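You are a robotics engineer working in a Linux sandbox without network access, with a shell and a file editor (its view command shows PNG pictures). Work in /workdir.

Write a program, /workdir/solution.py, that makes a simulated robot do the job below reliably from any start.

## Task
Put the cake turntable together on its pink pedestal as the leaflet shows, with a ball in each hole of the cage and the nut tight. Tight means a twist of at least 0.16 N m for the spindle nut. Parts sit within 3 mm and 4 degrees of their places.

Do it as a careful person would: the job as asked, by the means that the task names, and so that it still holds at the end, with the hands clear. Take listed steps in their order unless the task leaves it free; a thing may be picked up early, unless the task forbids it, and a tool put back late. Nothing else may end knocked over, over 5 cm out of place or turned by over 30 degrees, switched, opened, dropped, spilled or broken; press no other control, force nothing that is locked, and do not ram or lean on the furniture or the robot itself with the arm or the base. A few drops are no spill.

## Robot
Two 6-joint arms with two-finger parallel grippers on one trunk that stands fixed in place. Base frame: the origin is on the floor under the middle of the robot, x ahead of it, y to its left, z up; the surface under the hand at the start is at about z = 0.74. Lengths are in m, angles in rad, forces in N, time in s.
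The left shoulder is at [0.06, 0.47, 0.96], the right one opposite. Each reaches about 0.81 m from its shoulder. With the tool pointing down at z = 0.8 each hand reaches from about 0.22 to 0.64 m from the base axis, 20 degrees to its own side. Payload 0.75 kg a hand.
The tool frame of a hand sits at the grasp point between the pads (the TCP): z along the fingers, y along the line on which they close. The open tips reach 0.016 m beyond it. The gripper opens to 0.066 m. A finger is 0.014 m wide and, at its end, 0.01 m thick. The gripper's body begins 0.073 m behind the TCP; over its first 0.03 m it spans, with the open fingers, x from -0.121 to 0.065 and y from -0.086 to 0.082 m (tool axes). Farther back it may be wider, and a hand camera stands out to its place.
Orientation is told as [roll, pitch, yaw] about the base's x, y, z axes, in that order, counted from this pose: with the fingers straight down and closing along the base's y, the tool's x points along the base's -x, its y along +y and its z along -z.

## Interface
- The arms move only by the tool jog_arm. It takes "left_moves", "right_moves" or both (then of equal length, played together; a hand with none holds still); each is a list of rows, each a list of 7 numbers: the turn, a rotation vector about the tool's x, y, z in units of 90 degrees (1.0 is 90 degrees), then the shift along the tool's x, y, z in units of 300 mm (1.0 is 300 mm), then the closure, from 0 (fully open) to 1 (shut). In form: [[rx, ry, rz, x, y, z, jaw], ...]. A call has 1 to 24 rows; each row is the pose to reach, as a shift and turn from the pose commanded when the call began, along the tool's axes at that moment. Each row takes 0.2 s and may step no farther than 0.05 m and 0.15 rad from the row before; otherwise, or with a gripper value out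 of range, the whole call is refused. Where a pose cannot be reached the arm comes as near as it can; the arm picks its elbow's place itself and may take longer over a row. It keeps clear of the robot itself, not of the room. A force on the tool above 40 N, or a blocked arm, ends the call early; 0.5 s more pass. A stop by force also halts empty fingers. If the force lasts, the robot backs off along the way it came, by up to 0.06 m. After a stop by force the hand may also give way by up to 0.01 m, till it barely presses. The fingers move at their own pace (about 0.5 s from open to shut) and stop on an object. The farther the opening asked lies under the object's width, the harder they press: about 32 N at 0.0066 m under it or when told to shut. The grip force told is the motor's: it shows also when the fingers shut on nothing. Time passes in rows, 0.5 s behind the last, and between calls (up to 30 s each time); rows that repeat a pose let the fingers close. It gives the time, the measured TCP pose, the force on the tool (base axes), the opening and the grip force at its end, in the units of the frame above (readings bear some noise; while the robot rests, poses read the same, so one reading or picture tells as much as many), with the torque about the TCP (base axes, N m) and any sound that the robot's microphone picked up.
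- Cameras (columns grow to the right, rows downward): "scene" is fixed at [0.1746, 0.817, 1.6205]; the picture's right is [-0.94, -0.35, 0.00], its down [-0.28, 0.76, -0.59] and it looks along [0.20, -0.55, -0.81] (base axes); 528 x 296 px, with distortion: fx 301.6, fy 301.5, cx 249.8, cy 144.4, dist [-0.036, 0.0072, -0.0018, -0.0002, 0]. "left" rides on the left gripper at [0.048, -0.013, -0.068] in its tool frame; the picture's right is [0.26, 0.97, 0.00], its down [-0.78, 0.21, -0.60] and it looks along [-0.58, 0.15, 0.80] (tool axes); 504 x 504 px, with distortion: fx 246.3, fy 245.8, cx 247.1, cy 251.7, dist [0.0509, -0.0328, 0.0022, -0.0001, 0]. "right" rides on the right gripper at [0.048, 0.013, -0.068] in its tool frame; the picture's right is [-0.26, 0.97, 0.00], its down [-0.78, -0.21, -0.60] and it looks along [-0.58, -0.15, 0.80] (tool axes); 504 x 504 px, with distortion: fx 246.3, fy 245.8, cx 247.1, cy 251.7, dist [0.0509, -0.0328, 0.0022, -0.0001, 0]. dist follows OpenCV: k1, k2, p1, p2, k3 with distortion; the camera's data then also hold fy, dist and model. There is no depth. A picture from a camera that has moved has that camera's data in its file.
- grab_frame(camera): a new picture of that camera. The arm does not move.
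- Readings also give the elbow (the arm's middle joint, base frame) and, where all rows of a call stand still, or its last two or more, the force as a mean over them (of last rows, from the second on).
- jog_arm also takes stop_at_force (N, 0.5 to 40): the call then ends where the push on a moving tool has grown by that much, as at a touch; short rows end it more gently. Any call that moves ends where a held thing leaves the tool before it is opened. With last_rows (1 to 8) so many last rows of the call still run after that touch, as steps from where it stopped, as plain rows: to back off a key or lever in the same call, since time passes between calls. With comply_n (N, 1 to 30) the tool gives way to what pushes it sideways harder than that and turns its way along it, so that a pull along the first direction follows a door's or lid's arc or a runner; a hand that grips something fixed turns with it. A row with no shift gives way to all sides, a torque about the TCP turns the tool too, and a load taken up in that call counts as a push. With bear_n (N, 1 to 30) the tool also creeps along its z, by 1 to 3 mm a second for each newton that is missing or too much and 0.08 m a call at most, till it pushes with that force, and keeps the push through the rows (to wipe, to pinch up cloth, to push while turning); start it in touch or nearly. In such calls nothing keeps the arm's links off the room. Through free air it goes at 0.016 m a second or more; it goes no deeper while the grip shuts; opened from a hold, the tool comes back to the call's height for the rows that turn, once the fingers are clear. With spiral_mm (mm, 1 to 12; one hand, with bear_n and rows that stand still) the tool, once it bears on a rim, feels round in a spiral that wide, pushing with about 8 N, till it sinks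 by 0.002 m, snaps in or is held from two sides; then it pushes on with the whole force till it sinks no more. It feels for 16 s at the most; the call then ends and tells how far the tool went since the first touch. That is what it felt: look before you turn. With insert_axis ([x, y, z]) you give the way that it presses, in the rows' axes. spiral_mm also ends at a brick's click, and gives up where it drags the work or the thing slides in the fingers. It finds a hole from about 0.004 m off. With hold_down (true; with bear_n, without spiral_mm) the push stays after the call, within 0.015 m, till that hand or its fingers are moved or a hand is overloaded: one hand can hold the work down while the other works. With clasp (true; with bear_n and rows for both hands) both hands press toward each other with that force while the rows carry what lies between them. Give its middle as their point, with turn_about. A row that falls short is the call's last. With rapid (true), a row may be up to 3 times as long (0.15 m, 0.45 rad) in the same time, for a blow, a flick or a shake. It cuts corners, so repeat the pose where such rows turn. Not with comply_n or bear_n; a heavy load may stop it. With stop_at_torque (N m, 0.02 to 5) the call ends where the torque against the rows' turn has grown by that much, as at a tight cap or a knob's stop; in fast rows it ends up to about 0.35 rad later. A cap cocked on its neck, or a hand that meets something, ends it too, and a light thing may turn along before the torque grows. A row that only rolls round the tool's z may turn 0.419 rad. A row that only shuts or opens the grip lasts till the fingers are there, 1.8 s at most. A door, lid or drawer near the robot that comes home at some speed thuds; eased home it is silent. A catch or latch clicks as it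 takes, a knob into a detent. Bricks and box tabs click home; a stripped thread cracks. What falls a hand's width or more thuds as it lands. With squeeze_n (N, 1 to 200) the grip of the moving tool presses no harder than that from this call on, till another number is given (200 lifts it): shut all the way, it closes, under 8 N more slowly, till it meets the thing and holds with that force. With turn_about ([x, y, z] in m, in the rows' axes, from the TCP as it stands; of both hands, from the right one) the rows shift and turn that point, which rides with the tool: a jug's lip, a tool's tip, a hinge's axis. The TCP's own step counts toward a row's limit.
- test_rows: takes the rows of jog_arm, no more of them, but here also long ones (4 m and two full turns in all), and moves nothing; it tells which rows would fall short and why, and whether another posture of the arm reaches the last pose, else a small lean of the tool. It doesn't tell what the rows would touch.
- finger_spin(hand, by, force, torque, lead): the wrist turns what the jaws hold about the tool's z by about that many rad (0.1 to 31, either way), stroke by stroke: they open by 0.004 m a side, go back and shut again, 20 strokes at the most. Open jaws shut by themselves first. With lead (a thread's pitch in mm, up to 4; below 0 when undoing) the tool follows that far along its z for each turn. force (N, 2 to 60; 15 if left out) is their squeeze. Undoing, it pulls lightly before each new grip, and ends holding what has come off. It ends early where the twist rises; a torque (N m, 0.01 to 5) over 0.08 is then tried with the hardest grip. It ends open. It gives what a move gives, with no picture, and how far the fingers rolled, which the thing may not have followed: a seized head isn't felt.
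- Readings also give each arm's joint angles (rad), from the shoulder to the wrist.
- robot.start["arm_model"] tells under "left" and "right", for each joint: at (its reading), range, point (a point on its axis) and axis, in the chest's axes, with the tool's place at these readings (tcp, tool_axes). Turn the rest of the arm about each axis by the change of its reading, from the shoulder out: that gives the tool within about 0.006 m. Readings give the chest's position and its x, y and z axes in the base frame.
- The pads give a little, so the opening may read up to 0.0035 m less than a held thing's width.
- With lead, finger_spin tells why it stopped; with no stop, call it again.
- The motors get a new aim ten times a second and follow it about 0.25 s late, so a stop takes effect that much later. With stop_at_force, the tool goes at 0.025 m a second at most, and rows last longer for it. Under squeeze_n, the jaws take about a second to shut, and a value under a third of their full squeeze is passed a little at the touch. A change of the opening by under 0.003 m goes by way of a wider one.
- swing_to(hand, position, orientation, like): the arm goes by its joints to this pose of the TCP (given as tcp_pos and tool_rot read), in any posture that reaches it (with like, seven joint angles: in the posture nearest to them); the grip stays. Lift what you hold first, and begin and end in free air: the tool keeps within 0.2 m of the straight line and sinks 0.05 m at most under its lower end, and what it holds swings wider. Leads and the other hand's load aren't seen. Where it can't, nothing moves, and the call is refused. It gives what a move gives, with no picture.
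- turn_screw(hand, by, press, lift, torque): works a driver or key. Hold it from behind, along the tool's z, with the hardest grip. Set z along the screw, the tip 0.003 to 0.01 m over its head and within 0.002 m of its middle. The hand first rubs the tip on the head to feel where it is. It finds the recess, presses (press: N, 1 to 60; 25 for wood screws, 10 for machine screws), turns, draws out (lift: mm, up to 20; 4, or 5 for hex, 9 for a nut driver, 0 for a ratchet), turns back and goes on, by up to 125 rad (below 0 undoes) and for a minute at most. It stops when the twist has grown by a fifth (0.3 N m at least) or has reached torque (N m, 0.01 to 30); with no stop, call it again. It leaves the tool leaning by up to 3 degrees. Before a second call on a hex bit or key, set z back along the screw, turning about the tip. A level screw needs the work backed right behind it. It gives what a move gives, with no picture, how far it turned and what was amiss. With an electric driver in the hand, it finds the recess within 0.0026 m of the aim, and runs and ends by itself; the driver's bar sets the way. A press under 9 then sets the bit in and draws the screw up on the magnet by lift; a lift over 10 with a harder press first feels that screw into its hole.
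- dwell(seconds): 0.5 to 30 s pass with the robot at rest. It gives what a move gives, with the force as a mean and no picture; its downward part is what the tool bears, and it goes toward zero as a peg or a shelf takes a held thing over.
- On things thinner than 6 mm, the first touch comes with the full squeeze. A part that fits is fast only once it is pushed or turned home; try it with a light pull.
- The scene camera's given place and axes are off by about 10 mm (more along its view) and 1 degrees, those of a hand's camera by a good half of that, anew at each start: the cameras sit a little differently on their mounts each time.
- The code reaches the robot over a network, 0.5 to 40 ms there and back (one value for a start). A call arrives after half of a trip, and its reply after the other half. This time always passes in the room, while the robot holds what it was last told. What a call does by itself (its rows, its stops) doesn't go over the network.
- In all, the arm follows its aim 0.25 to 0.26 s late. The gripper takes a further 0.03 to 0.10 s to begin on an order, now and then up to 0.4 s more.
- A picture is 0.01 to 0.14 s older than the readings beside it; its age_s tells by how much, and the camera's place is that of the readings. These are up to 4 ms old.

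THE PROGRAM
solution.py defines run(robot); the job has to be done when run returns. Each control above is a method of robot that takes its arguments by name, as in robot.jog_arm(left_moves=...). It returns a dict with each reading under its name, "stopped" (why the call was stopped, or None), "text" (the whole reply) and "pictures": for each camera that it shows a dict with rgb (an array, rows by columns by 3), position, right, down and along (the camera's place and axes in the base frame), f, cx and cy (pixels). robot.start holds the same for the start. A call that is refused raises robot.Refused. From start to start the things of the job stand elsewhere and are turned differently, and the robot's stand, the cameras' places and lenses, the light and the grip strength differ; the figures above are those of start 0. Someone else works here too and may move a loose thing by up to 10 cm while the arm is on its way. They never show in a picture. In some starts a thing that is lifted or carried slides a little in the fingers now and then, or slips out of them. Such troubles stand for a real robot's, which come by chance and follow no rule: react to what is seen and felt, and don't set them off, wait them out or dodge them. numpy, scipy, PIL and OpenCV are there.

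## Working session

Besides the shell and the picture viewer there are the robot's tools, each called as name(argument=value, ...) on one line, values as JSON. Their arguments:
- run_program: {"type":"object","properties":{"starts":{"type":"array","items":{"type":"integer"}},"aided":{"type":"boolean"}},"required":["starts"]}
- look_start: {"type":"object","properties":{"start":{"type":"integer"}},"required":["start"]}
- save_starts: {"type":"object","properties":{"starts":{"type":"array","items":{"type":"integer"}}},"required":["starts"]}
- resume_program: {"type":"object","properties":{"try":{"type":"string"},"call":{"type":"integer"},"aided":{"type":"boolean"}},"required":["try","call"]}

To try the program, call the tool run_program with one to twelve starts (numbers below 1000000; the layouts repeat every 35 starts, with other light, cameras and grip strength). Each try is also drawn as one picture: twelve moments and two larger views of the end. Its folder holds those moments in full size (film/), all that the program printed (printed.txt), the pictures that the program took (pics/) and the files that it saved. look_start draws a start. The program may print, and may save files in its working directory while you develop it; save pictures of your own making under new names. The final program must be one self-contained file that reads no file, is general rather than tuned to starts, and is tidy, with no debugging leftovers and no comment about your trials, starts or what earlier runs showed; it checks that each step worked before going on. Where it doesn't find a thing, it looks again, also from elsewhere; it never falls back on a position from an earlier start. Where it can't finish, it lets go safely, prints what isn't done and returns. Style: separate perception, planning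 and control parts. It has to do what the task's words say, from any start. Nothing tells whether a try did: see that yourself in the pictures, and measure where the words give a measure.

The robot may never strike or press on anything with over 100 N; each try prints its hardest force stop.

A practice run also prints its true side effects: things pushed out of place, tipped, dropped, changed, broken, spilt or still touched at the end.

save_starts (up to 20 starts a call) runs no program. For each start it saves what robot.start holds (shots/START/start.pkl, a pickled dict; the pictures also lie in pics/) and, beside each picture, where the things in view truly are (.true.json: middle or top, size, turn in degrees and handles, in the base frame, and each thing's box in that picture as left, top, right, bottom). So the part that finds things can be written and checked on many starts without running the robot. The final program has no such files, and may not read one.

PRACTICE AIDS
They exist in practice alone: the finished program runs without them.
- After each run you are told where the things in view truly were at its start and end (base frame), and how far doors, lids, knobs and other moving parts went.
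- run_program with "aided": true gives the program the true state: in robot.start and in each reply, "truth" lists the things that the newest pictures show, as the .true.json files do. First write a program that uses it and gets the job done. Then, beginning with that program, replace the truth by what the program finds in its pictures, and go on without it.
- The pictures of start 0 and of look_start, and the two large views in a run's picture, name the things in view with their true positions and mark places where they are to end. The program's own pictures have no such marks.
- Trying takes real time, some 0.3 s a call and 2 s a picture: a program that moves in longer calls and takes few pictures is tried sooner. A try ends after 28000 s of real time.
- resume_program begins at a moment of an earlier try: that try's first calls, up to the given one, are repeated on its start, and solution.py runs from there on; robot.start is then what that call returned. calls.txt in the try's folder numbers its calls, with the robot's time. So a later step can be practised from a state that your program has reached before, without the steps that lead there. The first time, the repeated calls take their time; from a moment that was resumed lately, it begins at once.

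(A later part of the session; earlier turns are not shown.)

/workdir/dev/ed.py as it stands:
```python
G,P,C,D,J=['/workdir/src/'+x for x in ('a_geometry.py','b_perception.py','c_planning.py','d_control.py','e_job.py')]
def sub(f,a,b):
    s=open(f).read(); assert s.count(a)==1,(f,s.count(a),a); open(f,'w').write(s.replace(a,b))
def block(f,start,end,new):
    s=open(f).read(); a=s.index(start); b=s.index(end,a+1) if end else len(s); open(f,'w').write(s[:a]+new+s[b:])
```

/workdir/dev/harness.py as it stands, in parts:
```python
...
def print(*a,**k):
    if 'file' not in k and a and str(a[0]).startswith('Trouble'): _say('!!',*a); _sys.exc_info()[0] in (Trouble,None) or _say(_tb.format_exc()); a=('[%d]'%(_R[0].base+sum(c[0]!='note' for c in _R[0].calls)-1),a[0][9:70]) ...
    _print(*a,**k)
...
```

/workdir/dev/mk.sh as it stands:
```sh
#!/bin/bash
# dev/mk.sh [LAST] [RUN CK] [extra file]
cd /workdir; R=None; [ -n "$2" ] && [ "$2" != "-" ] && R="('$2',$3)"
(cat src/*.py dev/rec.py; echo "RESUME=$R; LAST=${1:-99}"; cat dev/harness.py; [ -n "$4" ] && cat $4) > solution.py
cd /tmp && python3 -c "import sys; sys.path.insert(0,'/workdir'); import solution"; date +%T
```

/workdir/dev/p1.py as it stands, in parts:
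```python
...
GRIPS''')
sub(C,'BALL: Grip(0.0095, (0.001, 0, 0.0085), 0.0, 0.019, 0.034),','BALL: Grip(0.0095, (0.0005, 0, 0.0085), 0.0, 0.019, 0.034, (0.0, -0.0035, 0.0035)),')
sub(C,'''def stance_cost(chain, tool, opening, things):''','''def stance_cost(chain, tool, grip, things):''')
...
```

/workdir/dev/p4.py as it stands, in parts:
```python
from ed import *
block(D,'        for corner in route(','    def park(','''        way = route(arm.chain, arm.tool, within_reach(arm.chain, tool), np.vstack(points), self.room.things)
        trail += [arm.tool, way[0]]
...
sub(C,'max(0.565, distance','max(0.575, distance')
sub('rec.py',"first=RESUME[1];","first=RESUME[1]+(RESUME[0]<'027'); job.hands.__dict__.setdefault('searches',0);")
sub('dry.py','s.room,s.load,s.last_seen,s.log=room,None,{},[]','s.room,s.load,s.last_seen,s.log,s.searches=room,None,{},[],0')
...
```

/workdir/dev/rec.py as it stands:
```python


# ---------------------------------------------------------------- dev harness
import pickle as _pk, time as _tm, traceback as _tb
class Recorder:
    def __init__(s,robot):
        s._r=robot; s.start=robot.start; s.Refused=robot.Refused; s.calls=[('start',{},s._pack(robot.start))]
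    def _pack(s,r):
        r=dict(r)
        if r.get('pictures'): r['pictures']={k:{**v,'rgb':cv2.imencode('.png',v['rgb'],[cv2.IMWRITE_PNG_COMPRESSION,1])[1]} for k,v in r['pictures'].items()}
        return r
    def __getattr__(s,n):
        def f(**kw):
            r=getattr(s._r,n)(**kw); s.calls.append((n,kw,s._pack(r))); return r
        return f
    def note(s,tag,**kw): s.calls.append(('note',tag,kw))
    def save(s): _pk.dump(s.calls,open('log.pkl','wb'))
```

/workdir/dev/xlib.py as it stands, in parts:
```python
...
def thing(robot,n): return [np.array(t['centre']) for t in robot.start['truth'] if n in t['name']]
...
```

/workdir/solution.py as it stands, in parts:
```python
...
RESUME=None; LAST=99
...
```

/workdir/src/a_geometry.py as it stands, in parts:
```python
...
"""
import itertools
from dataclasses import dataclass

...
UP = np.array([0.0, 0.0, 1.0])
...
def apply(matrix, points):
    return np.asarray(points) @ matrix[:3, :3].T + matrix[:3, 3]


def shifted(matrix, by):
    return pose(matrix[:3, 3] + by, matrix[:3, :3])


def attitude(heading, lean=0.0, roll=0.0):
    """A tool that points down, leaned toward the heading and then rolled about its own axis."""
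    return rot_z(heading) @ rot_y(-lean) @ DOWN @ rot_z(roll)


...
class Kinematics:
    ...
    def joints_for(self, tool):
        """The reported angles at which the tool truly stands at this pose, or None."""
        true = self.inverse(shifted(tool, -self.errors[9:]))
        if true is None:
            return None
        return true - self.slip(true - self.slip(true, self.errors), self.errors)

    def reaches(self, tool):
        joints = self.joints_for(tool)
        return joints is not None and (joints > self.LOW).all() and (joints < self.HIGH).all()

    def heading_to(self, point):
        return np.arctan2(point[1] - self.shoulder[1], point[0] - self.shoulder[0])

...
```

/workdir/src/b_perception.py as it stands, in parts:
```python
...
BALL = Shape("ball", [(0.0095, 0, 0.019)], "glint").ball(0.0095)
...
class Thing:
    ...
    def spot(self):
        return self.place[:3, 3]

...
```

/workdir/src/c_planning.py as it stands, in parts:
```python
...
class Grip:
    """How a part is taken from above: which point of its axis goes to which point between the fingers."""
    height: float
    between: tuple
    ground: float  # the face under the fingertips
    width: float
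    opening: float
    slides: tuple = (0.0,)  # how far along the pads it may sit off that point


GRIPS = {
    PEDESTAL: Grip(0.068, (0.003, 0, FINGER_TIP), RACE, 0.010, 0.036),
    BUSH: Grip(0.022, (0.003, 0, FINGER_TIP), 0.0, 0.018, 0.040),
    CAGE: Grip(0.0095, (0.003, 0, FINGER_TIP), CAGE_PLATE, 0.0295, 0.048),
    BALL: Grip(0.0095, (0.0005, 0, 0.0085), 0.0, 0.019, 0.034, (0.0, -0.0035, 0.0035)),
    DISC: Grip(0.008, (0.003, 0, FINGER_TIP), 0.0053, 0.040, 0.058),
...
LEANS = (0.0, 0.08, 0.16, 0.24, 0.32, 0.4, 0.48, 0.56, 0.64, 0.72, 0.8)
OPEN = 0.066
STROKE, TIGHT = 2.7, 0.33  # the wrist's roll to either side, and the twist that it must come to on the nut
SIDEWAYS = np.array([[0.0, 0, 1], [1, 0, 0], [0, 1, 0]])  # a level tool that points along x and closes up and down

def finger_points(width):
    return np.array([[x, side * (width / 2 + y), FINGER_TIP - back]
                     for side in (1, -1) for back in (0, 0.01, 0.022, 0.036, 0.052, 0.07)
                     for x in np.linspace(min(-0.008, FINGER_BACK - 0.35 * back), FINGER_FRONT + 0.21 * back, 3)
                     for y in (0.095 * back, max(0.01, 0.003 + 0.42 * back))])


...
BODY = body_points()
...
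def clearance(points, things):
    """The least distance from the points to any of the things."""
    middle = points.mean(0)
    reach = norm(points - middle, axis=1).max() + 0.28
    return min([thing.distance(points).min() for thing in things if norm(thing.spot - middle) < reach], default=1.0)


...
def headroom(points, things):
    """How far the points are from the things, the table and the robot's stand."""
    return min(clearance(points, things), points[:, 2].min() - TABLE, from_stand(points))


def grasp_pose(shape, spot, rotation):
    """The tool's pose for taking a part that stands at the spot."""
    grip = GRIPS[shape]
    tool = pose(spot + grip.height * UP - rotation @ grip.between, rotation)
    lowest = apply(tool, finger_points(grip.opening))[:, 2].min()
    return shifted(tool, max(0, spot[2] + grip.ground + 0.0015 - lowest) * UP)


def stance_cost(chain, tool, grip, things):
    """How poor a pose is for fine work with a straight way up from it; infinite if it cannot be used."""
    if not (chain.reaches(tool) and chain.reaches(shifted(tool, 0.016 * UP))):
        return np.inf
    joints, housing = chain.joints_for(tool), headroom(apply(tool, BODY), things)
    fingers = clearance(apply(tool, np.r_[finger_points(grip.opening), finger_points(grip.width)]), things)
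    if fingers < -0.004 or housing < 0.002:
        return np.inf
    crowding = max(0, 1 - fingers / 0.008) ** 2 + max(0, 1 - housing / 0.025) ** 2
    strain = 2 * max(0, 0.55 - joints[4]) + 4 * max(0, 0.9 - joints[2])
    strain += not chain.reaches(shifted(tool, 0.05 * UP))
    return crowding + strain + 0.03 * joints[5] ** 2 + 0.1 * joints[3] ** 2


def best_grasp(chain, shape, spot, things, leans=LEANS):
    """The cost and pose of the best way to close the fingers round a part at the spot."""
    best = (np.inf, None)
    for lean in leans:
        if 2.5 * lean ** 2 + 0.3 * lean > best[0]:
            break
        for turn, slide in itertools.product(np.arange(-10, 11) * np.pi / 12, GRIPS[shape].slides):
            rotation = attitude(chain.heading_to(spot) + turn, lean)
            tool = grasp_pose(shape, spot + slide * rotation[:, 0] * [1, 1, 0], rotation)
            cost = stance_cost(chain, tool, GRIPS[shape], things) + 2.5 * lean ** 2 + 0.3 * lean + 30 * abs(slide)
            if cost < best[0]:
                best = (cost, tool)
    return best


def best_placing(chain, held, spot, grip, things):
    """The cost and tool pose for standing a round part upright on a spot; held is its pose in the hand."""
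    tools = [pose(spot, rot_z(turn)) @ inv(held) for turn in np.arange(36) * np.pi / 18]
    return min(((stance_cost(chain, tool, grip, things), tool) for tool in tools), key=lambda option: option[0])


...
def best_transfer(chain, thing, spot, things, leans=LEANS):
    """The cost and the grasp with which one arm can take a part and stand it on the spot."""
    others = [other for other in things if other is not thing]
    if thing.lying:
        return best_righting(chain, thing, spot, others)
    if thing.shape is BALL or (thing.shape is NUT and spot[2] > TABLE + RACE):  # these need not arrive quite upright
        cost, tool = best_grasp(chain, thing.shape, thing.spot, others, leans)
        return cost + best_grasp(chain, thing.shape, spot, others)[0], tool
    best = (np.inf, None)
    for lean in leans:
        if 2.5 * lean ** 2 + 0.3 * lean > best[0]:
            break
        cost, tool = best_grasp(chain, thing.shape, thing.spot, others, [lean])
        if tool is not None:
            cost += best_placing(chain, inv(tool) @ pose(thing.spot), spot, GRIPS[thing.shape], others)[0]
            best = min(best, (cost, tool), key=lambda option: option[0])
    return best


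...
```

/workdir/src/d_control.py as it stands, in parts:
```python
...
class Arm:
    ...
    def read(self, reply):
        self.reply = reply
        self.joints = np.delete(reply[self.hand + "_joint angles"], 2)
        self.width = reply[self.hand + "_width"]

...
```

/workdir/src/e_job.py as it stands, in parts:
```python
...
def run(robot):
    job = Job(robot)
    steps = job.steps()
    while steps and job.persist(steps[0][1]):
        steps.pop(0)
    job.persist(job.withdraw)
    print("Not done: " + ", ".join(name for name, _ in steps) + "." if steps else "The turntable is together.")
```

```bash
cd /workdir/dev && export OMP_NUM_THREADS=1 OPENBLAS_NUM_THREADS=1 && python3 - <<'EOF'
s=open('p4.py').read()
s="from ed import *\n"+s[s.index("sub('rec.py'"):].replace('''"first=RESUME[1];","first=RESUME[1]+(RESUME[0]<'027'); job.hands.__dict__.setdefault('searches',0);"''','''"first=RESUME[1]; robot.base","first=RESUME[1]+(RESUME[0]<'027'); job.hands.__dict__.setdefault('searches',0); robot.base"''')
open('p4.py','w').write(s)
EOF
grep -n "first=" rec.py | cut -c1-150; python3 p4.py;  timeout 500 python3 dry.py 20 22 5
```

```text
Traceback (most recent call last):
  File "/workdir/dev/p4.py", line 2, in <module>
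    sub('rec.py',"first=RESUME[1]; robot.base","first=RESUME[1]+(RESUME[0]<'027'); job.hands.__dict__.setdefault('searches',0); robot.base")
    ~~~^^^^^^^^^^^^^^^^^^^^^^^^^^^^^^^^^^^^^^^^^^^^^^^^^^^^^^^^^^^^^^^^^^^^^^^^^^^^^^^^^^^^^^^^^^^^^^^^^^^^^^^^^^^^^^^^^^^^^^^^^^^^^^^^^^^^^
  File "/workdir/dev/ed.py", line 3, in sub
    s=open(f).read(); assert s.count(a)==1,(f,s.count(a),a); open(f,'w').write(s.replace(a,b))
                             ^^^^^^^^^^^^^
AssertionError: ('rec.py', 0, 'first=RESUME[1]; robot.base')
multiprocessing.pool.RemoteTraceback: 
"""
Traceback (most recent call last):
  File "/workdir/dev/dry.py", line 44, in dry
    else: h.fetch(sh,room.on_axis(rest)); h.put(room.on_axis(rest),THREAD_TOP-rest+.03,True)
          ~~~~~~~^^^^^^^^^^^^^^^^^^^^^^^
  File "<string>", line 344, in fetch
  File "/workdir/dev/dry.py", line 28, in take
    s.room.things.remove(thing); s.load=Load(arm,thing,(lambda h:thing.shape.turned_over(h) if h[2,2]>0 else h)(inv(tool)@thing.place),[]); arm.move(shifted(tool,.04*UP)); arm.width=g.width
                                        ~~~~^^^^^^^^^^^^^^^^^^^^^^^^^^^^^^^^^^^^^^^^^^^^^^^^^^^^^^^^^^^^^^^^^^^^^^^^^^^^^^^^^^^^^^^^^^^^^^
TypeError: Load.__init__() missing 1 required positional argument: 'trail'
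"""

The above exception was the direct cause of the following exception:

Traceback (most recent call last):
  File "/workdir/dev/dry.py", line 51, in <module>
    for r in Pool(8).imap(dry,[int(a) for a in sys.argv[1:]] or range(35)): print(r,flush=True)
             ~~~~~~~~~~~~^^^^^^^^^^^^^^^^^^^^^^^^^^^^^^^^^^^^^^^^^^^^^^^^^
TypeError: Load.__init__() missing 1 required positional argument: 'trail'
```

```bash
cd /workdir/dev && export OMP_NUM_THREADS=1 OPENBLAS_NUM_THREADS=1 && sed -i "s/sub('rec.py'/sub('harness.py'/" p4.py && python3 p4.py &&  timeout 500 python3 dry.py 20 22 5
```

```text
20 0.55 pull[-0.03  0.02  0.  ] 0.1 B:l0 C:l4 l0 r4>l0 r0>l0 r0>l0 r0>l0 r0>l0 D:r4>l5 N:l0 P:-1 dip0.35 d42 c0.2 t-0.5 ok0.2 ok0.3 163s
22 0.36 B:l0 C:l0 l0 l1 l4>l0 r0>l0 r2>l0 r0>l0 D:l5>l0 N:l0 P:-1 dip0.50 d31 c0.5 t-0.9 ok0.5 ok0.6 114s
5 0.54 B:l0 C:l4 l0 l0 r0>l2 r0>l2 r0>l2 r0>l2 D:r3>l0 N:l0 P:-1 dip0.35 d42 c0.3 t-0.5 ok0.3 ok0.4 149s
```

```bash
cd /workdir/dev && export OMP_NUM_THREADS=1 OPENBLAS_NUM_THREADS=1 && cat > p5.py <<'EOF'
from ed import *
sub(C,'''    slides: tuple = (0.0,)  # how far along the pads it may sit off that point
''','')
sub(C,', 0.034, (0.0, -0.0035, 0.0035)),',', 0.034),')
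sub(C,'''OPEN = 0.066
''','''SLIDES = (0.0, -0.0035, 0.0035)  # a ball beside a tray's rim is taken off the middle of the pads
OPEN = 0.066
''')
block(C,'def best_grasp','def best_placing','''def lean_cost(lean):
    return 2.5 * lean ** 2 + 0.3 * lean


def best_grasp(chain, shape, spot, things, leans=LEANS, slides=(0.0,)):
    """The cost and pose of the best way to close the fingers round a part at the spot."""
    best = (np.inf, None)
    for lean, slide, turn in itertools.product(leans, slides, np.arange(-10, 11) * np.pi / 12):
        cost = lean_cost(lean) + 30 * abs(slide)
        if cost < best[0]:
            rotation = attitude(chain.heading_to(spot) + turn, lean)
            tool = grasp_pose(shape, spot + slide * rotation[:, 0] * [1, 1, 0], rotation)
            cost += stance_cost(chain, tool, GRIPS[shape], things, best[0] - cost)
            best = (cost, tool) if cost < best[0] else best
    return best


''')
block(C,'def stance_cost','def lean_cost','''def stance_cost(chain, tool, grip, things, limit=np.inf):
    """How poor a pose is for fine work with a straight way up from it; infinite if unusable or over the limit."""
    if not chain.reaches(tool):
        return np.inf
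    joints = chain.joints_for(tool)
    strain = 2 * max(0, 0.55 - joints[4]) + 4 * max(0, 0.9 - joints[2]) + 0.03 * joints[5] ** 2 + 0.1 * joints[3] ** 2
    if strain > limit or not chain.reaches(shifted(tool, 0.016 * UP)):
        return np.inf
    housing = headroom(apply(tool, BODY), things)
    fingers = clearance(apply(tool, np.r_[finger_points(grip.opening), finger_points(grip.width)]), things)
    if fingers < -0.004 or housing < 0.002:
        return np.inf
    crowding = max(0, 1 - fingers / 0.008) ** 2 + max(0, 1 - housing / 0.025) ** 2
    return crowding + strain + (not chain.reaches(shifted(tool, 0.05 * UP)))


''')
sub(C,'''        cost, tool = best_grasp(chain, thing.shape, thing.spot, others, leans)
        return cost + best_grasp(chain, thing.shape, spot, others)[0], tool''','''        slides = SLIDES if thing.shape is BALL else (0.0,)
        cost, tool = best_grasp(chain, thing.shape, thing.spot, others, leans, slides)
        return cost + best_grasp(chain, thing.shape, spot, others)[0], tool''')
sub(C,'''        if 2.5 * lean ** 2 + 0.3 * lean > best[0]:
            break
        cost, tool = best_grasp(chain, thing.shape, thing.spot, others, [lean])''','''        if lean_cost(lean) > best[0]:
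            break
        cost, tool = best_grasp(chain, thing.shape, thing.spot, others, [lean])''')
sub(C,'def finger_points(width):','@functools.lru_cache(64)\ndef finger_points(width):')
sub(G,'import itertools\n','import functools\nimport itertools\n')
EOF
python3 p5.py; python3 - <<'EOF'
import cProfile,pstats,dry
cProfile.run("print(dry.dry(22))","/tmp/prof"); pstats.Stats("/tmp/prof").sort_stats("cumtime").print_stats(22)
EOF
```

```text
22 0.36 B:l0 C:l0 l0 l1 l4>l0 r0>l0 r2>l0 r0>l0 D:l5>l0 N:l0 P:-1 dip0.50 d31 c0.5 t-0.9 ok0.5 ok0.6 43s
Mon Dec 21 15:33:29 2026    /tmp/prof

         27649631 function calls (27637868 primitive calls) in 43.355 seconds

   Ordered by: cumulative time
   List reduced from 309 to 22 due to restriction <22>

   ncalls  tottime  percall  cumtime  percall filename:lineno(function)
        1    0.000    0.000   43.355   43.355 {built-in method builtins.exec}
        1    0.000    0.000   43.355   43.355 <string>:1(<module>)
        1    0.001    0.001   43.355   43.355 /workdir/dev/dry.py:34(dry)
       10    0.000    0.000   33.519    3.352 <string>:327(fetch)
    30213    0.277    0.000   31.361    0.001 <string>:962(stance_cost)
      372    0.311    0.001   30.967    0.083 <string>:982(best_grasp)
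      139    0.002    0.000   30.202    0.217 <string>:1019(best_transfer)
    31849    1.508    0.000   30.138    0.001 <string>:938(clearance)
       11    0.001    0.000   26.522    2.411 <string>:357(plan_relay)
   283244    9.119    0.000   23.856    0.000 <string>:335(distance)
    19021    0.063    0.000   19.946    0.001 <string>:949(headroom)
52067/40314    0.076    0.000    9.868    0.000 {built-in method builtins.min}
    72171    0.298    0.000    6.596    0.000 <string>:129(joints_for)
        1    0.000    0.000    5.481    5.481 <string>:1159(best_rim_grasp)
       44    0.000    0.000    5.436    0.124 <string>:335(<genexpr>)
    55412    0.171    0.000    5.371    0.000 <string>:136(reaches)
      370    0.073    0.000    5.187    0.014 <string>:1091(platter_hold)
    73698    1.987    0.000    4.046    0.000 <string>:101(inverse)
       16    0.004    0.000    3.943    0.246 <string>:1145(best_rim_way)
```

```bash
cd /workdir; dev/mk.sh 99
```

```text
15:33:37
```

run_program(starts=[59,125,131,138,110,36,37,39,41,43,45,48])

```text
start 59: the program ran to its end; ended at 1044 s after 659 calls; force stops 0; side effects: none; picture: runs/027_start59/film.png
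truly, at the start (base frame, m): turntable pedestal middle [0.369, 0.228, 0.794], turned -2.0 degrees; brass bush middle [0.347, 0.648, 0.765], turned -37.0 degrees; ball cage middle [0.375, -0.004, 0.753], turned -160.0 degrees; steel ball middle [0.563, -0.086, 0.753], turned 36.0 degrees; steel ball middle [0.564, 0.122, 0.749], turned 162.0 degrees; steel ball middle [0.559, -0.232, 0.749], turned -118.0 degrees; steel ball middle [0.522, 0.224, 0.749], turned 138.0 degrees; steel ball middle [0.587, -0.126, 0.753], turned -13.0 degrees; steel ball middle [0.38, -0.216, 0.749], turned 150.0 degrees; bearing disc middle [0.54, 0.01, 0.754], turned -90.0 degrees; turntable platter middle [0.38, 0.488, 0.763], turned -1.0 degrees; bearing tray middle [0.46, -0.045, 0.746], turned -90.0 degrees; platter tray middle [0.448, 0.576, 0.772], turned -90.0 degrees; turntable leaflet middle [0.749, 0.216, 0.873], turned -90.0 degrees
truly, at the end (base frame, m): turntable pedestal middle [0.371, 0.227, 0.794], turned -2.0 degrees; ball cage middle [0.371, 0.229, 0.804], turned -137.0 degrees; bearing disc middle [0.371, 0.228, 0.824], turned -28.0 degrees; turntable platter middle [0.345, 0.654, 0.763], turned 26.0 degrees; spindle nut middle [0.371, 0.227, 0.844], turned -114.0 degrees; platter tray middle [0.448, 0.576, 0.772], turned -90.0 degrees; bearing tray middle [0.46, -0.045, 0.746], turned -90.0 degrees; turntable leaflet middle [0.749, 0.216, 0.873], turned -90.0 degrees
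[292] the left arm stopped short (stopped in row 4 (left hand): the [368] no nut can be found. [655] row 6 steps farther than a row can; nothing moved. [657] the left arm stopped short (row 5 (row 5: joint 6 at its end  [658] there is no clear way for the hand. [658] there is no clear way for the hand. [658] there is no clear way for the hand. [658] there is no clear way for the hand. [658] there is no clear way for the hand. [658] there is no clear way for the hand. FAILED 14 the platter
[658] there is no clear way for the hand. [658] there is no clear way for the hand. [658] there is no clear way for the hand. [658] there is no clear way for the hand. [658] there is no clear way for the hand. [658] there is no clear way for the hand. [658] there is no clear way for the hand. [658] there is no clear way for the hand.

start 125: the program ran to its end; ended at 1119 s after 672 calls; force stops 0; side effects: none; picture: runs/027_start125/film.png
truly, at the start (base frame, m): turntable pedestal middle [0.535, 0.129, 0.794], turned 136.0 degrees; brass bush middle [0.555, 0.284, 0.761], turned 89.0 degrees; ball cage middle [0.427, -0.072, 0.753], turned -4.0 degrees; steel ball middle [0.426, -0.339, 0.749], turned 4.0 degrees; steel ball middle [0.649, -0.193, 0.753], turned 161.0 degrees; steel ball middle [0.551, -0.232, 0.756], turned 159.0 degrees; steel ball middle [0.353, 0.146, 0.749], turned -16.0 degrees; steel ball middle [0.486, -0.301, 0.749], turned 46.0 degrees; steel ball middle [0.445, -0.223, 0.753], turned 123.0 degrees; bearing disc middle [0.59, -0.09, 0.754], turned -90.0 degrees; turntable platter middle [0.555, 0.465, 0.789], turned -90.0 degrees; spindle nut middle [0.319, 0.537, 0.746], turned -16.0 degrees; bearing tray middle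 [0.51, -0.145, 0.746], turned -90.0 degrees
truly, at the end (base frame, m): turntable pedestal middle [0.515, 0.148, 0.794], turned 141.0 degrees; turntable platter middle [0.516, 0.148, 0.839], turned -115.0 degrees; platter tray middle [0.504, 0.468, 0.772], turned -90.0 degrees
[179] the ball is not where it was. ok 14

start 131: the program ran to its end; ended at 992 s after 622 calls; force stops 0; side effects: none; picture: runs/027_start131/film.png
truly, at the start (base frame, m): turntable pedestal middle [0.38, 0.278, 0.794], turned -114.0 degrees; brass bush middle [0.349, 0.42, 0.761], turned 121.0 degrees; ball cage middle [0.394, 0.056, 0.753], turned 86.0 degrees; steel ball middle [0.324, -0.21, 0.749], turned -94.0 degrees; steel ball middle [0.471, -0.208, 0.749], turned 23.0 degrees; steel ball middle [0.453, -0.075, 0.753], turned 23.0 degrees; steel ball middle [0.592, 0.257, 0.749], turned -95.0 degrees; steel ball middle [0.613, -0.046, 0.753], turned -140.0 degrees; steel ball middle [0.406, -0.193, 0.749], turned 97.0 degrees; bearing disc middle [0.54, 0.06, 0.754], turned -90.0 degrees; turntable platter middle [0.369, 0.605, 0.763], turned 171.0 degrees; spindle nut middle [0.541, 0.594, 0.75], turned -44.0 degrees; bearing tray middle [0.46, 0.005, 0.746], turned -90.0 degrees; turntable leaflet middle [0.746, 0.319, 0.873], turned -90.0 degrees; platter tray middle [0.449, 0.63, 0.772], turned -87.0 degrees
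truly, at the end (base frame, m): turntable pedestal middle [0.381, 0.277, 0.794], turned -114.0 degrees; ball cage middle [0.38, 0.278, 0.804], turned 105.0 degrees; steel ball middle [0.347, 0.244, 0.804], turned -60.0 degrees; bearing disc middle [0.381, 0.278, 0.824], turned -120.0 degrees; turntable platter middle [0.382, 0.277, 0.839], turned 151.0 degrees; platter tray middle [0.449, 0.63, 0.772], turned -87.0 degrees
ok 14

start 138: the program ran to its end; ended at 1072 s after 651 calls; force stops 0; side effects: none; picture: runs/027_start138/film.png
truly, at the start (base frame, m): turntable pedestal middle [0.474, 0.146, 0.794], turned 175.0 degrees; brass bush middle [0.328, 0.499, 0.765], turned 29.0 degrees; ball cage middle [0.38, -0.09, 0.753], turned -90.0 degrees; steel ball middle [0.585, -0.257, 0.753], turned -109.0 degrees; steel ball middle [0.441, -0.21, 0.753], turned -106.0 degrees; steel ball middle [0.395, 0.018, 0.749], turned -164.0 degrees; steel ball middle [0.494, -0.353, 0.749], turned 40.0 degrees; steel ball middle [0.278, -0.046, 0.749], turned -65.0 degrees; steel ball middle [0.475, 0.005, 0.749], turned 169.0 degrees; bearing disc middle [0.54, -0.09, 0.754], turned -90.0 degrees; turntable platter middle [0.49, 0.493, 0.789], turned -92.0 degrees; spindle nut middle [0.55, 0.296, 0.746], turned -32.0 degrees; bearing tray middle [0.46, -0.145, 0.746], turned -90.0 degrees; turntable leaflet middle [0.742, 0.16, 0.873], turned -90.0 degrees
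truly, at the end (base frame, m): turntable platter middle [0.477, 0.144, 0.839], turned -117.0 degrees; platter tray middle [0.442, 0.496, 0.772], turned -92.0 degrees
ok 14

start 110: the program ran to its end; ended at 1007 s after 621 calls; force stops 0; side effects: none; picture: runs/027_start110/film.png
truly, at the start (base frame, m): turntable pedestal middle [0.514, 0.181, 0.794], turned -129.0 degrees; brass bush middle [0.344, 0.315, 0.761], turned 25.0 degrees; ball cage middle [0.38, -0.09, 0.753], turned -90.0 degrees; steel ball middle [0.436, -0.217, 0.753], turned 74.0 degrees; steel ball middle [0.339, 0.094, 0.749], turned -161.0 degrees; steel ball middle [0.28, -0.104, 0.749], turned 68.0 degrees; steel ball middle [0.295, 0.101, 0.749], turned -84.0 degrees; steel ball middle [0.386, -0.34, 0.749], turned 25.0 degrees; steel ball middle [0.278, -0.238, 0.749], turned -76.0 degrees; bearing disc middle [0.54, -0.09, 0.754], turned -90.0 degrees; turntable platter middle [0.505, 0.465, 0.789], turned -90.0 degrees; spindle nut middle [0.354, 0.54, 0.75], turned 124.0 degrees; bearing tray middle [0.46, -0.145, 0.746], turned -90.0 degrees
truly, at the end (base frame, m): turntable pedestal middle [0.515, 0.18, 0.794], turned -129.0 degrees; turntable platter middle [0.515, 0.181, 0.839], turned -116.0 degrees; platter tray middle [0.454, 0.468, 0.772], turned -90.0 degrees; bearing tray middle [0.46, -0.145, 0.746], turned -90.0 degrees
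ok 14

start 36: the program ran to its end; ended at 1016 s after 475 calls; force stops 0; side effects: tt ball3 on the floor; picture: runs/027_start36/film.png
truly, at the start (base frame, m): turntable pedestal middle [0.395, 0.276, 0.794], turned 76.0 degrees; brass bush middle [0.537, 0.22, 0.761], turned 43.0 degrees; ball cage middle [0.4, 0.007, 0.753], turned 93.0 degrees; steel ball middle [0.475, 0.136, 0.749], turned 46.0 degrees; steel ball middle [0.274, 0.131, 0.749], turned 54.0 degrees; steel ball middle [0.367, -0.084, 0.753], turned 73.0 degrees; steel ball middle [0.473, -0.238, 0.749], turned 59.0 degrees; steel ball middle [0.312, -0.247, 0.749], turned -1.0 degrees; steel ball middle [0.574, 0.144, 0.749], turned -110.0 degrees; bearing disc middle [0.563, -0.014, 0.754], turned 6.0 degrees; turntable platter middle [0.49, 0.56, 0.789], turned -90.0 degrees; spindle nut middle [0.305, 0.444, 0.75], turned 151.0 degrees; bearing tray middle [0.46, -0.045, 0.746], turned -90.0 degrees; turntable leaflet middle [0.742, 0.26, 0.873], turned -90.0 degrees
truly, at the end (base frame, m): turntable pedestal middle [0.395, 0.276, 0.794], turned 76.0 degrees; brass bush middle [0.396, 0.276, 0.816], turned 44.0 degrees; ball cage middle [0.396, 0.276, 0.804], turned 113.0 degrees; steel ball middle [0.442, 0.27, 0.804], turned 63.0 degrees; steel ball middle [0.425, 0.314, 0.804], turned 70.0 degrees; steel ball middle [0.35, 0.281, 0.804], turned 110.0 degrees; steel ball middle [0.367, 0.239, 0.804], turned 30.0 degrees; steel ball middle [0.378, 0.319, 0.804], turned -103.0 degrees; bearing disc middle [0.563, -0.014, 0.754], turned 6.0 degrees; turntable platter middle [0.48, 0.563, 0.789], turned -89.0 degrees; spindle nut middle [0.293, 0.446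, 0.75], turned 151.0 degrees; platter tray middle [0.432, 0.564, 0.772], turned -89.0 degrees
[164] the left arm stopped short (stopped in row 13 (left hand): th [265] no ball can be found. [287] the ball is not where it was. [314] no ball can be found. [347] there is no room to set the platter aside. [374] no ball can be found. [407] there is no room to set the platter aside. [434] no ball can be found. [467] there is no room to set the platter aside. FAILED 9 ball 6

start 37: the program ran to its end; ended at 859 s after 562 calls; force stops 0; side effects: none; picture: runs/027_start37/film.png
truly, at the start (base frame, m): turntable pedestal middle [0.463, 0.338, 0.794], turned -103.0 degrees; brass bush middle [0.285, 0.387, 0.761], turned -7.0 degrees; ball cage middle [0.38, 0.06, 0.753], turned -90.0 degrees; steel ball middle [0.423, -0.177, 0.749], turned -124.0 degrees; steel ball middle [0.491, 0.185, 0.749], turned 6.0 degrees; steel ball middle [0.262, 0.062, 0.749], turned -57.0 degrees; steel ball middle [0.302, -0.178, 0.749], turned 4.0 degrees; steel ball middle [0.462, -0.198, 0.749], turned -99.0 degrees; steel ball middle [0.426, 0.201, 0.749], turned 5.0 degrees; bearing disc middle [0.54, 0.06, 0.754], turned -90.0 degrees; turntable platter middle [0.417, 0.724, 0.763], turned -107.0 degrees; spindle nut middle [0.318, 0.203, 0.746], turned 29.0 degrees; bearing tray middle [0.46, 0.005, 0.746], turned -90.0 degrees; turntable leaflet middle [0.742, 0.31, 0.873], turned -90.0 degrees
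truly, at the end (base frame, m): turntable pedestal middle [0.464, 0.337, 0.794], turned -103.0 degrees; ball cage middle [0.464, 0.337, 0.804], turned -60.0 degrees; turntable platter middle [0.464, 0.336, 0.839], turned -129.0 degrees; platter tray middle [0.455, 0.626, 0.772], turned -89.0 degrees
ok 14

start 39: the program ran to its end; ended at 1315 s after 802 calls; force stops 0; side effects: tt platter on the floor; picture: runs/027_start39/film.png
truly, at the start (base frame, m): turntable pedestal middle [0.346, 0.298, 0.794], turned 158.0 degrees; brass bush middle [0.51, 0.305, 0.761], turned -46.0 degrees; ball cage middle [0.359, 0.006, 0.753], turned -16.0 degrees; steel ball middle [0.498, -0.233, 0.749], turned -92.0 degrees; steel ball middle [0.276, -0.125, 0.749], turned 179.0 degrees; steel ball middle [0.319, -0.142, 0.753], turned 78.0 degrees; steel ball middle [0.383, 0.154, 0.749], turned 108.0 degrees; steel ball middle [0.537, -0.235, 0.749], turned -90.0 degrees; steel ball middle [0.352, -0.248, 0.749], turned -50.0 degrees; bearing disc middle [0.538, -0.022, 0.754], turned -170.0 degrees; turntable platter middle [0.498, 0.573, 0.789], turned -90.0 degrees; spindle nut middle [0.599, 0.287, 0.746], turned 160.0 degrees; bearing tray middle [0.46, -0.045, 0.746], turned -90.0 degrees; turntable leaflet middle [0.748, 0.294, 0.873], turned -90.0 degrees; platter tray middle [0.453, 0.572, 0.772], turned -90.0 degrees
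truly, at the end (base frame, m): turntable pedestal middle [0.347, 0.297, 0.794], turned 158.0 degrees; ball cage middle [0.347, 0.297, 0.804], turned 13.0 degrees; bearing disc middle [0.348, 0.297, 0.824], turned -129.0 degrees; turntable platter middle [0.393, 0.317, 0.019], turned -132.0 degrees; spindle nut middle [0.347, 0.297, 0.844], turned -12.0 degrees; platter tray middle [0.449, 0.574, 0.772], turned -90.0 degrees
[669] the platter does not go over the hub. [690] the platter is not where it was. [698] the platter is not where it was. [706] the platter is not where it was. [714] the platter is not where it was. [742] the platter is not where it was. [771] the platter is not where it was. [800] the platter is not where it was. FAILED 14 the platter

start 41: the program ran to its end; ended at 1039 s after 630 calls; force stops 0; side effects: none; picture: runs/027_start41/film.png
truly, at the start (base frame, m): turntable pedestal middle [0.472, 0.157, 0.794], turned -6.0 degrees; brass bush middle [0.34, 0.356, 0.765], turned -68.0 degrees; ball cage middle [0.426, -0.128, 0.753], turned 83.0 degrees; steel ball middle [0.51, -0.014, 0.749], turned -22.0 degrees; steel ball middle [0.391, -0.32, 0.753], turned 97.0 degrees; steel ball middle [0.594, 0.124, 0.749], turned -146.0 degrees; steel ball middle [0.468, -0.385, 0.749], turned 68.0 degrees; steel ball middle [0.306, -0.014, 0.749], turned 119.0 degrees; steel ball middle [0.429, 0.031, 0.749], turned -41.0 degrees; bearing disc middle [0.59, -0.14, 0.754], turned -90.0 degrees; turntable platter middle [0.536, 0.428, 0.789], turned -88.0 degrees; spindle nut middle [0.388, 0.39, 0.75], turned 161.0 degrees; bearing tray middle [0.51, -0.195, 0.746], turned -90.0 degrees; platter tray middle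 [0.491, 0.426, 0.772], turned -88.0 degrees
truly, at the end (base frame, m): turntable pedestal middle [0.472, 0.156, 0.794], turned -7.0 degrees; turntable platter middle [0.471, 0.155, 0.839], turned -117.0 degrees; platter tray middle [0.489, 0.428, 0.772], turned -88.0 degrees; bearing tray middle [0.51, -0.195, 0.746], turned -90.0 degrees
[116] the ball did not stay in its hole. [148] the ball did not stay in its hole. ok 14

start 43: the program ran to its end; ended at 1121 s after 668 calls; force stops 0; side effects: none; picture: runs/027_start43/film.png
truly, at the start (base frame, m): turntable pedestal middle [0.367, 0.169, 0.794], turned 81.0 degrees; brass bush middle [0.551, 0.24, 0.761], turned 107.0 degrees; ball cage middle [0.315, -0.087, 0.753], turned 149.0 degrees; steel ball middle [0.431, -0.326, 0.749], turned 45.0 degrees; steel ball middle [0.29, -0.216, 0.753], turned 45.0 degrees; steel ball middle [0.559, 0.097, 0.749], turned 5.0 degrees; steel ball middle [0.46, -0.2, 0.753], turned -50.0 degrees; steel ball middle [0.367, -0.215, 0.753], turned -145.0 degrees; steel ball middle [0.541, -0.265, 0.753], turned -144.0 degrees; bearing disc middle [0.49, -0.09, 0.754], turned -90.0 degrees; turntable platter middle [0.455, 0.465, 0.789], turned -90.0 degrees; spindle nut middle [0.277, 0.532, 0.75], turned 145.0 degrees; bearing tray middle [0.41, -0.145, 0.746], turned -90.0 degrees; turntable leaflet middle [0.692, 0.16, 0.873], turned -90.0 degrees; platter tray middle [0.41, 0.465, 0.772], turned -90.0 degrees
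truly, at the end (base frame, m): turntable pedestal middle [0.367, 0.168, 0.794], turned 81.0 degrees; ball cage middle [0.366, 0.168, 0.804], turned 168.0 degrees; bearing disc middle [0.367, 0.167, 0.824], turned -79.0 degrees; turntable platter middle [0.368, 0.167, 0.839], turned -120.0 degrees; platter tray middle [0.407, 0.468, 0.772], turned -90.0 degrees; bearing tray middle [0.418, -0.149, 0.746], turned -91.0 degrees
[126] the ball did not stay in its hole. ok 14

start 45: the program ran to its end; ended at 1047 s after 638 calls; force stops 1, the hardest at 40 N; side effects: none; picture: runs/027_start45/film.png
truly, at the start (base frame, m): turntable pedestal middle [0.436, 0.123, 0.794], turned 173.0 degrees; brass bush middle [0.572, 0.195, 0.761], turned 22.0 degrees; ball cage middle [0.38, -0.09, 0.753], turned -90.0 degrees; steel ball middle [0.281, 0.091, 0.749], turned -176.0 degrees; steel ball middle [0.334, -0.339, 0.749], turned 127.0 degrees; steel ball middle [0.479, -0.256, 0.753], turned 66.0 degrees; steel ball middle [0.523, -0.193, 0.753], turned 150.0 degrees; steel ball middle [0.267, -0.035, 0.749], turned -153.0 degrees; steel ball middle [0.459, -0.342, 0.749], turned 40.0 degrees; bearing disc middle [0.54, -0.09, 0.754], turned -90.0 degrees; turntable platter middle [0.502, 0.466, 0.789], turned -89.0 degrees; spindle nut middle [0.363, 0.252, 0.746], turned -44.0 degrees; bearing tray middle [0.46, -0.145, 0.746], turned -90.0 degrees
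truly, at the end (base frame, m): turntable pedestal middle [0.436, 0.123, 0.794], turned 173.0 degrees; turntable platter middle [0.436, 0.123, 0.839], turned -128.0 degrees; platter tray middle [0.452, 0.468, 0.772], turned -89.0 degrees; bearing tray middle [0.465, -0.146, 0.746], turned -91.0 degrees
[228] the right arm stopped short (stopped in row 1 (right hand): t ok 14

start 48: the program ran to its end; ended at 1081 s after 657 calls; force stops 0; side effects: none; picture: runs/027_start48/film.png
truly, at the start (base frame, m): turntable pedestal middle [0.536, 0.226, 0.794], turned -168.0 degrees; brass bush middle [0.372, 0.612, 0.765], turned 139.0 degrees; ball cage middle [0.43, -0.04, 0.753], turned -90.0 degrees; steel ball middle [0.606, -0.22, 0.753], turned 30.0 degrees; steel ball middle [0.572, -0.182, 0.753], turned -78.0 degrees; steel ball middle [0.715, -0.238, 0.749], turned 74.0 degrees; steel ball middle [0.403, 0.059, 0.749], turned 0.0 degrees; steel ball middle [0.415, -0.274, 0.749], turned 48.0 degrees; steel ball middle [0.314, -0.095, 0.749], turned -114.0 degrees; bearing disc middle [0.593, -0.07, 0.754], turned -90.0 degrees; turntable platter middle [0.545, 0.547, 0.789], turned -88.0 degrees; spindle nut middle [0.333, 0.211, 0.746], turned -62.0 degrees; bearing tray middle [0.51, -0.095, 0.746], turned -90.0 degrees; platter tray middle [0.5, 0.546, 0.772], turned -88.0 degrees; turntable leaflet middle [0.792, 0.21, 0.873], turned -90.0 degrees
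truly, at the end (base frame, m): turntable platter middle [0.537, 0.224, 0.839], turned -114.0 degrees; platter tray middle [0.497, 0.547, 0.772], turned -88.0 degrees
ok 14
```

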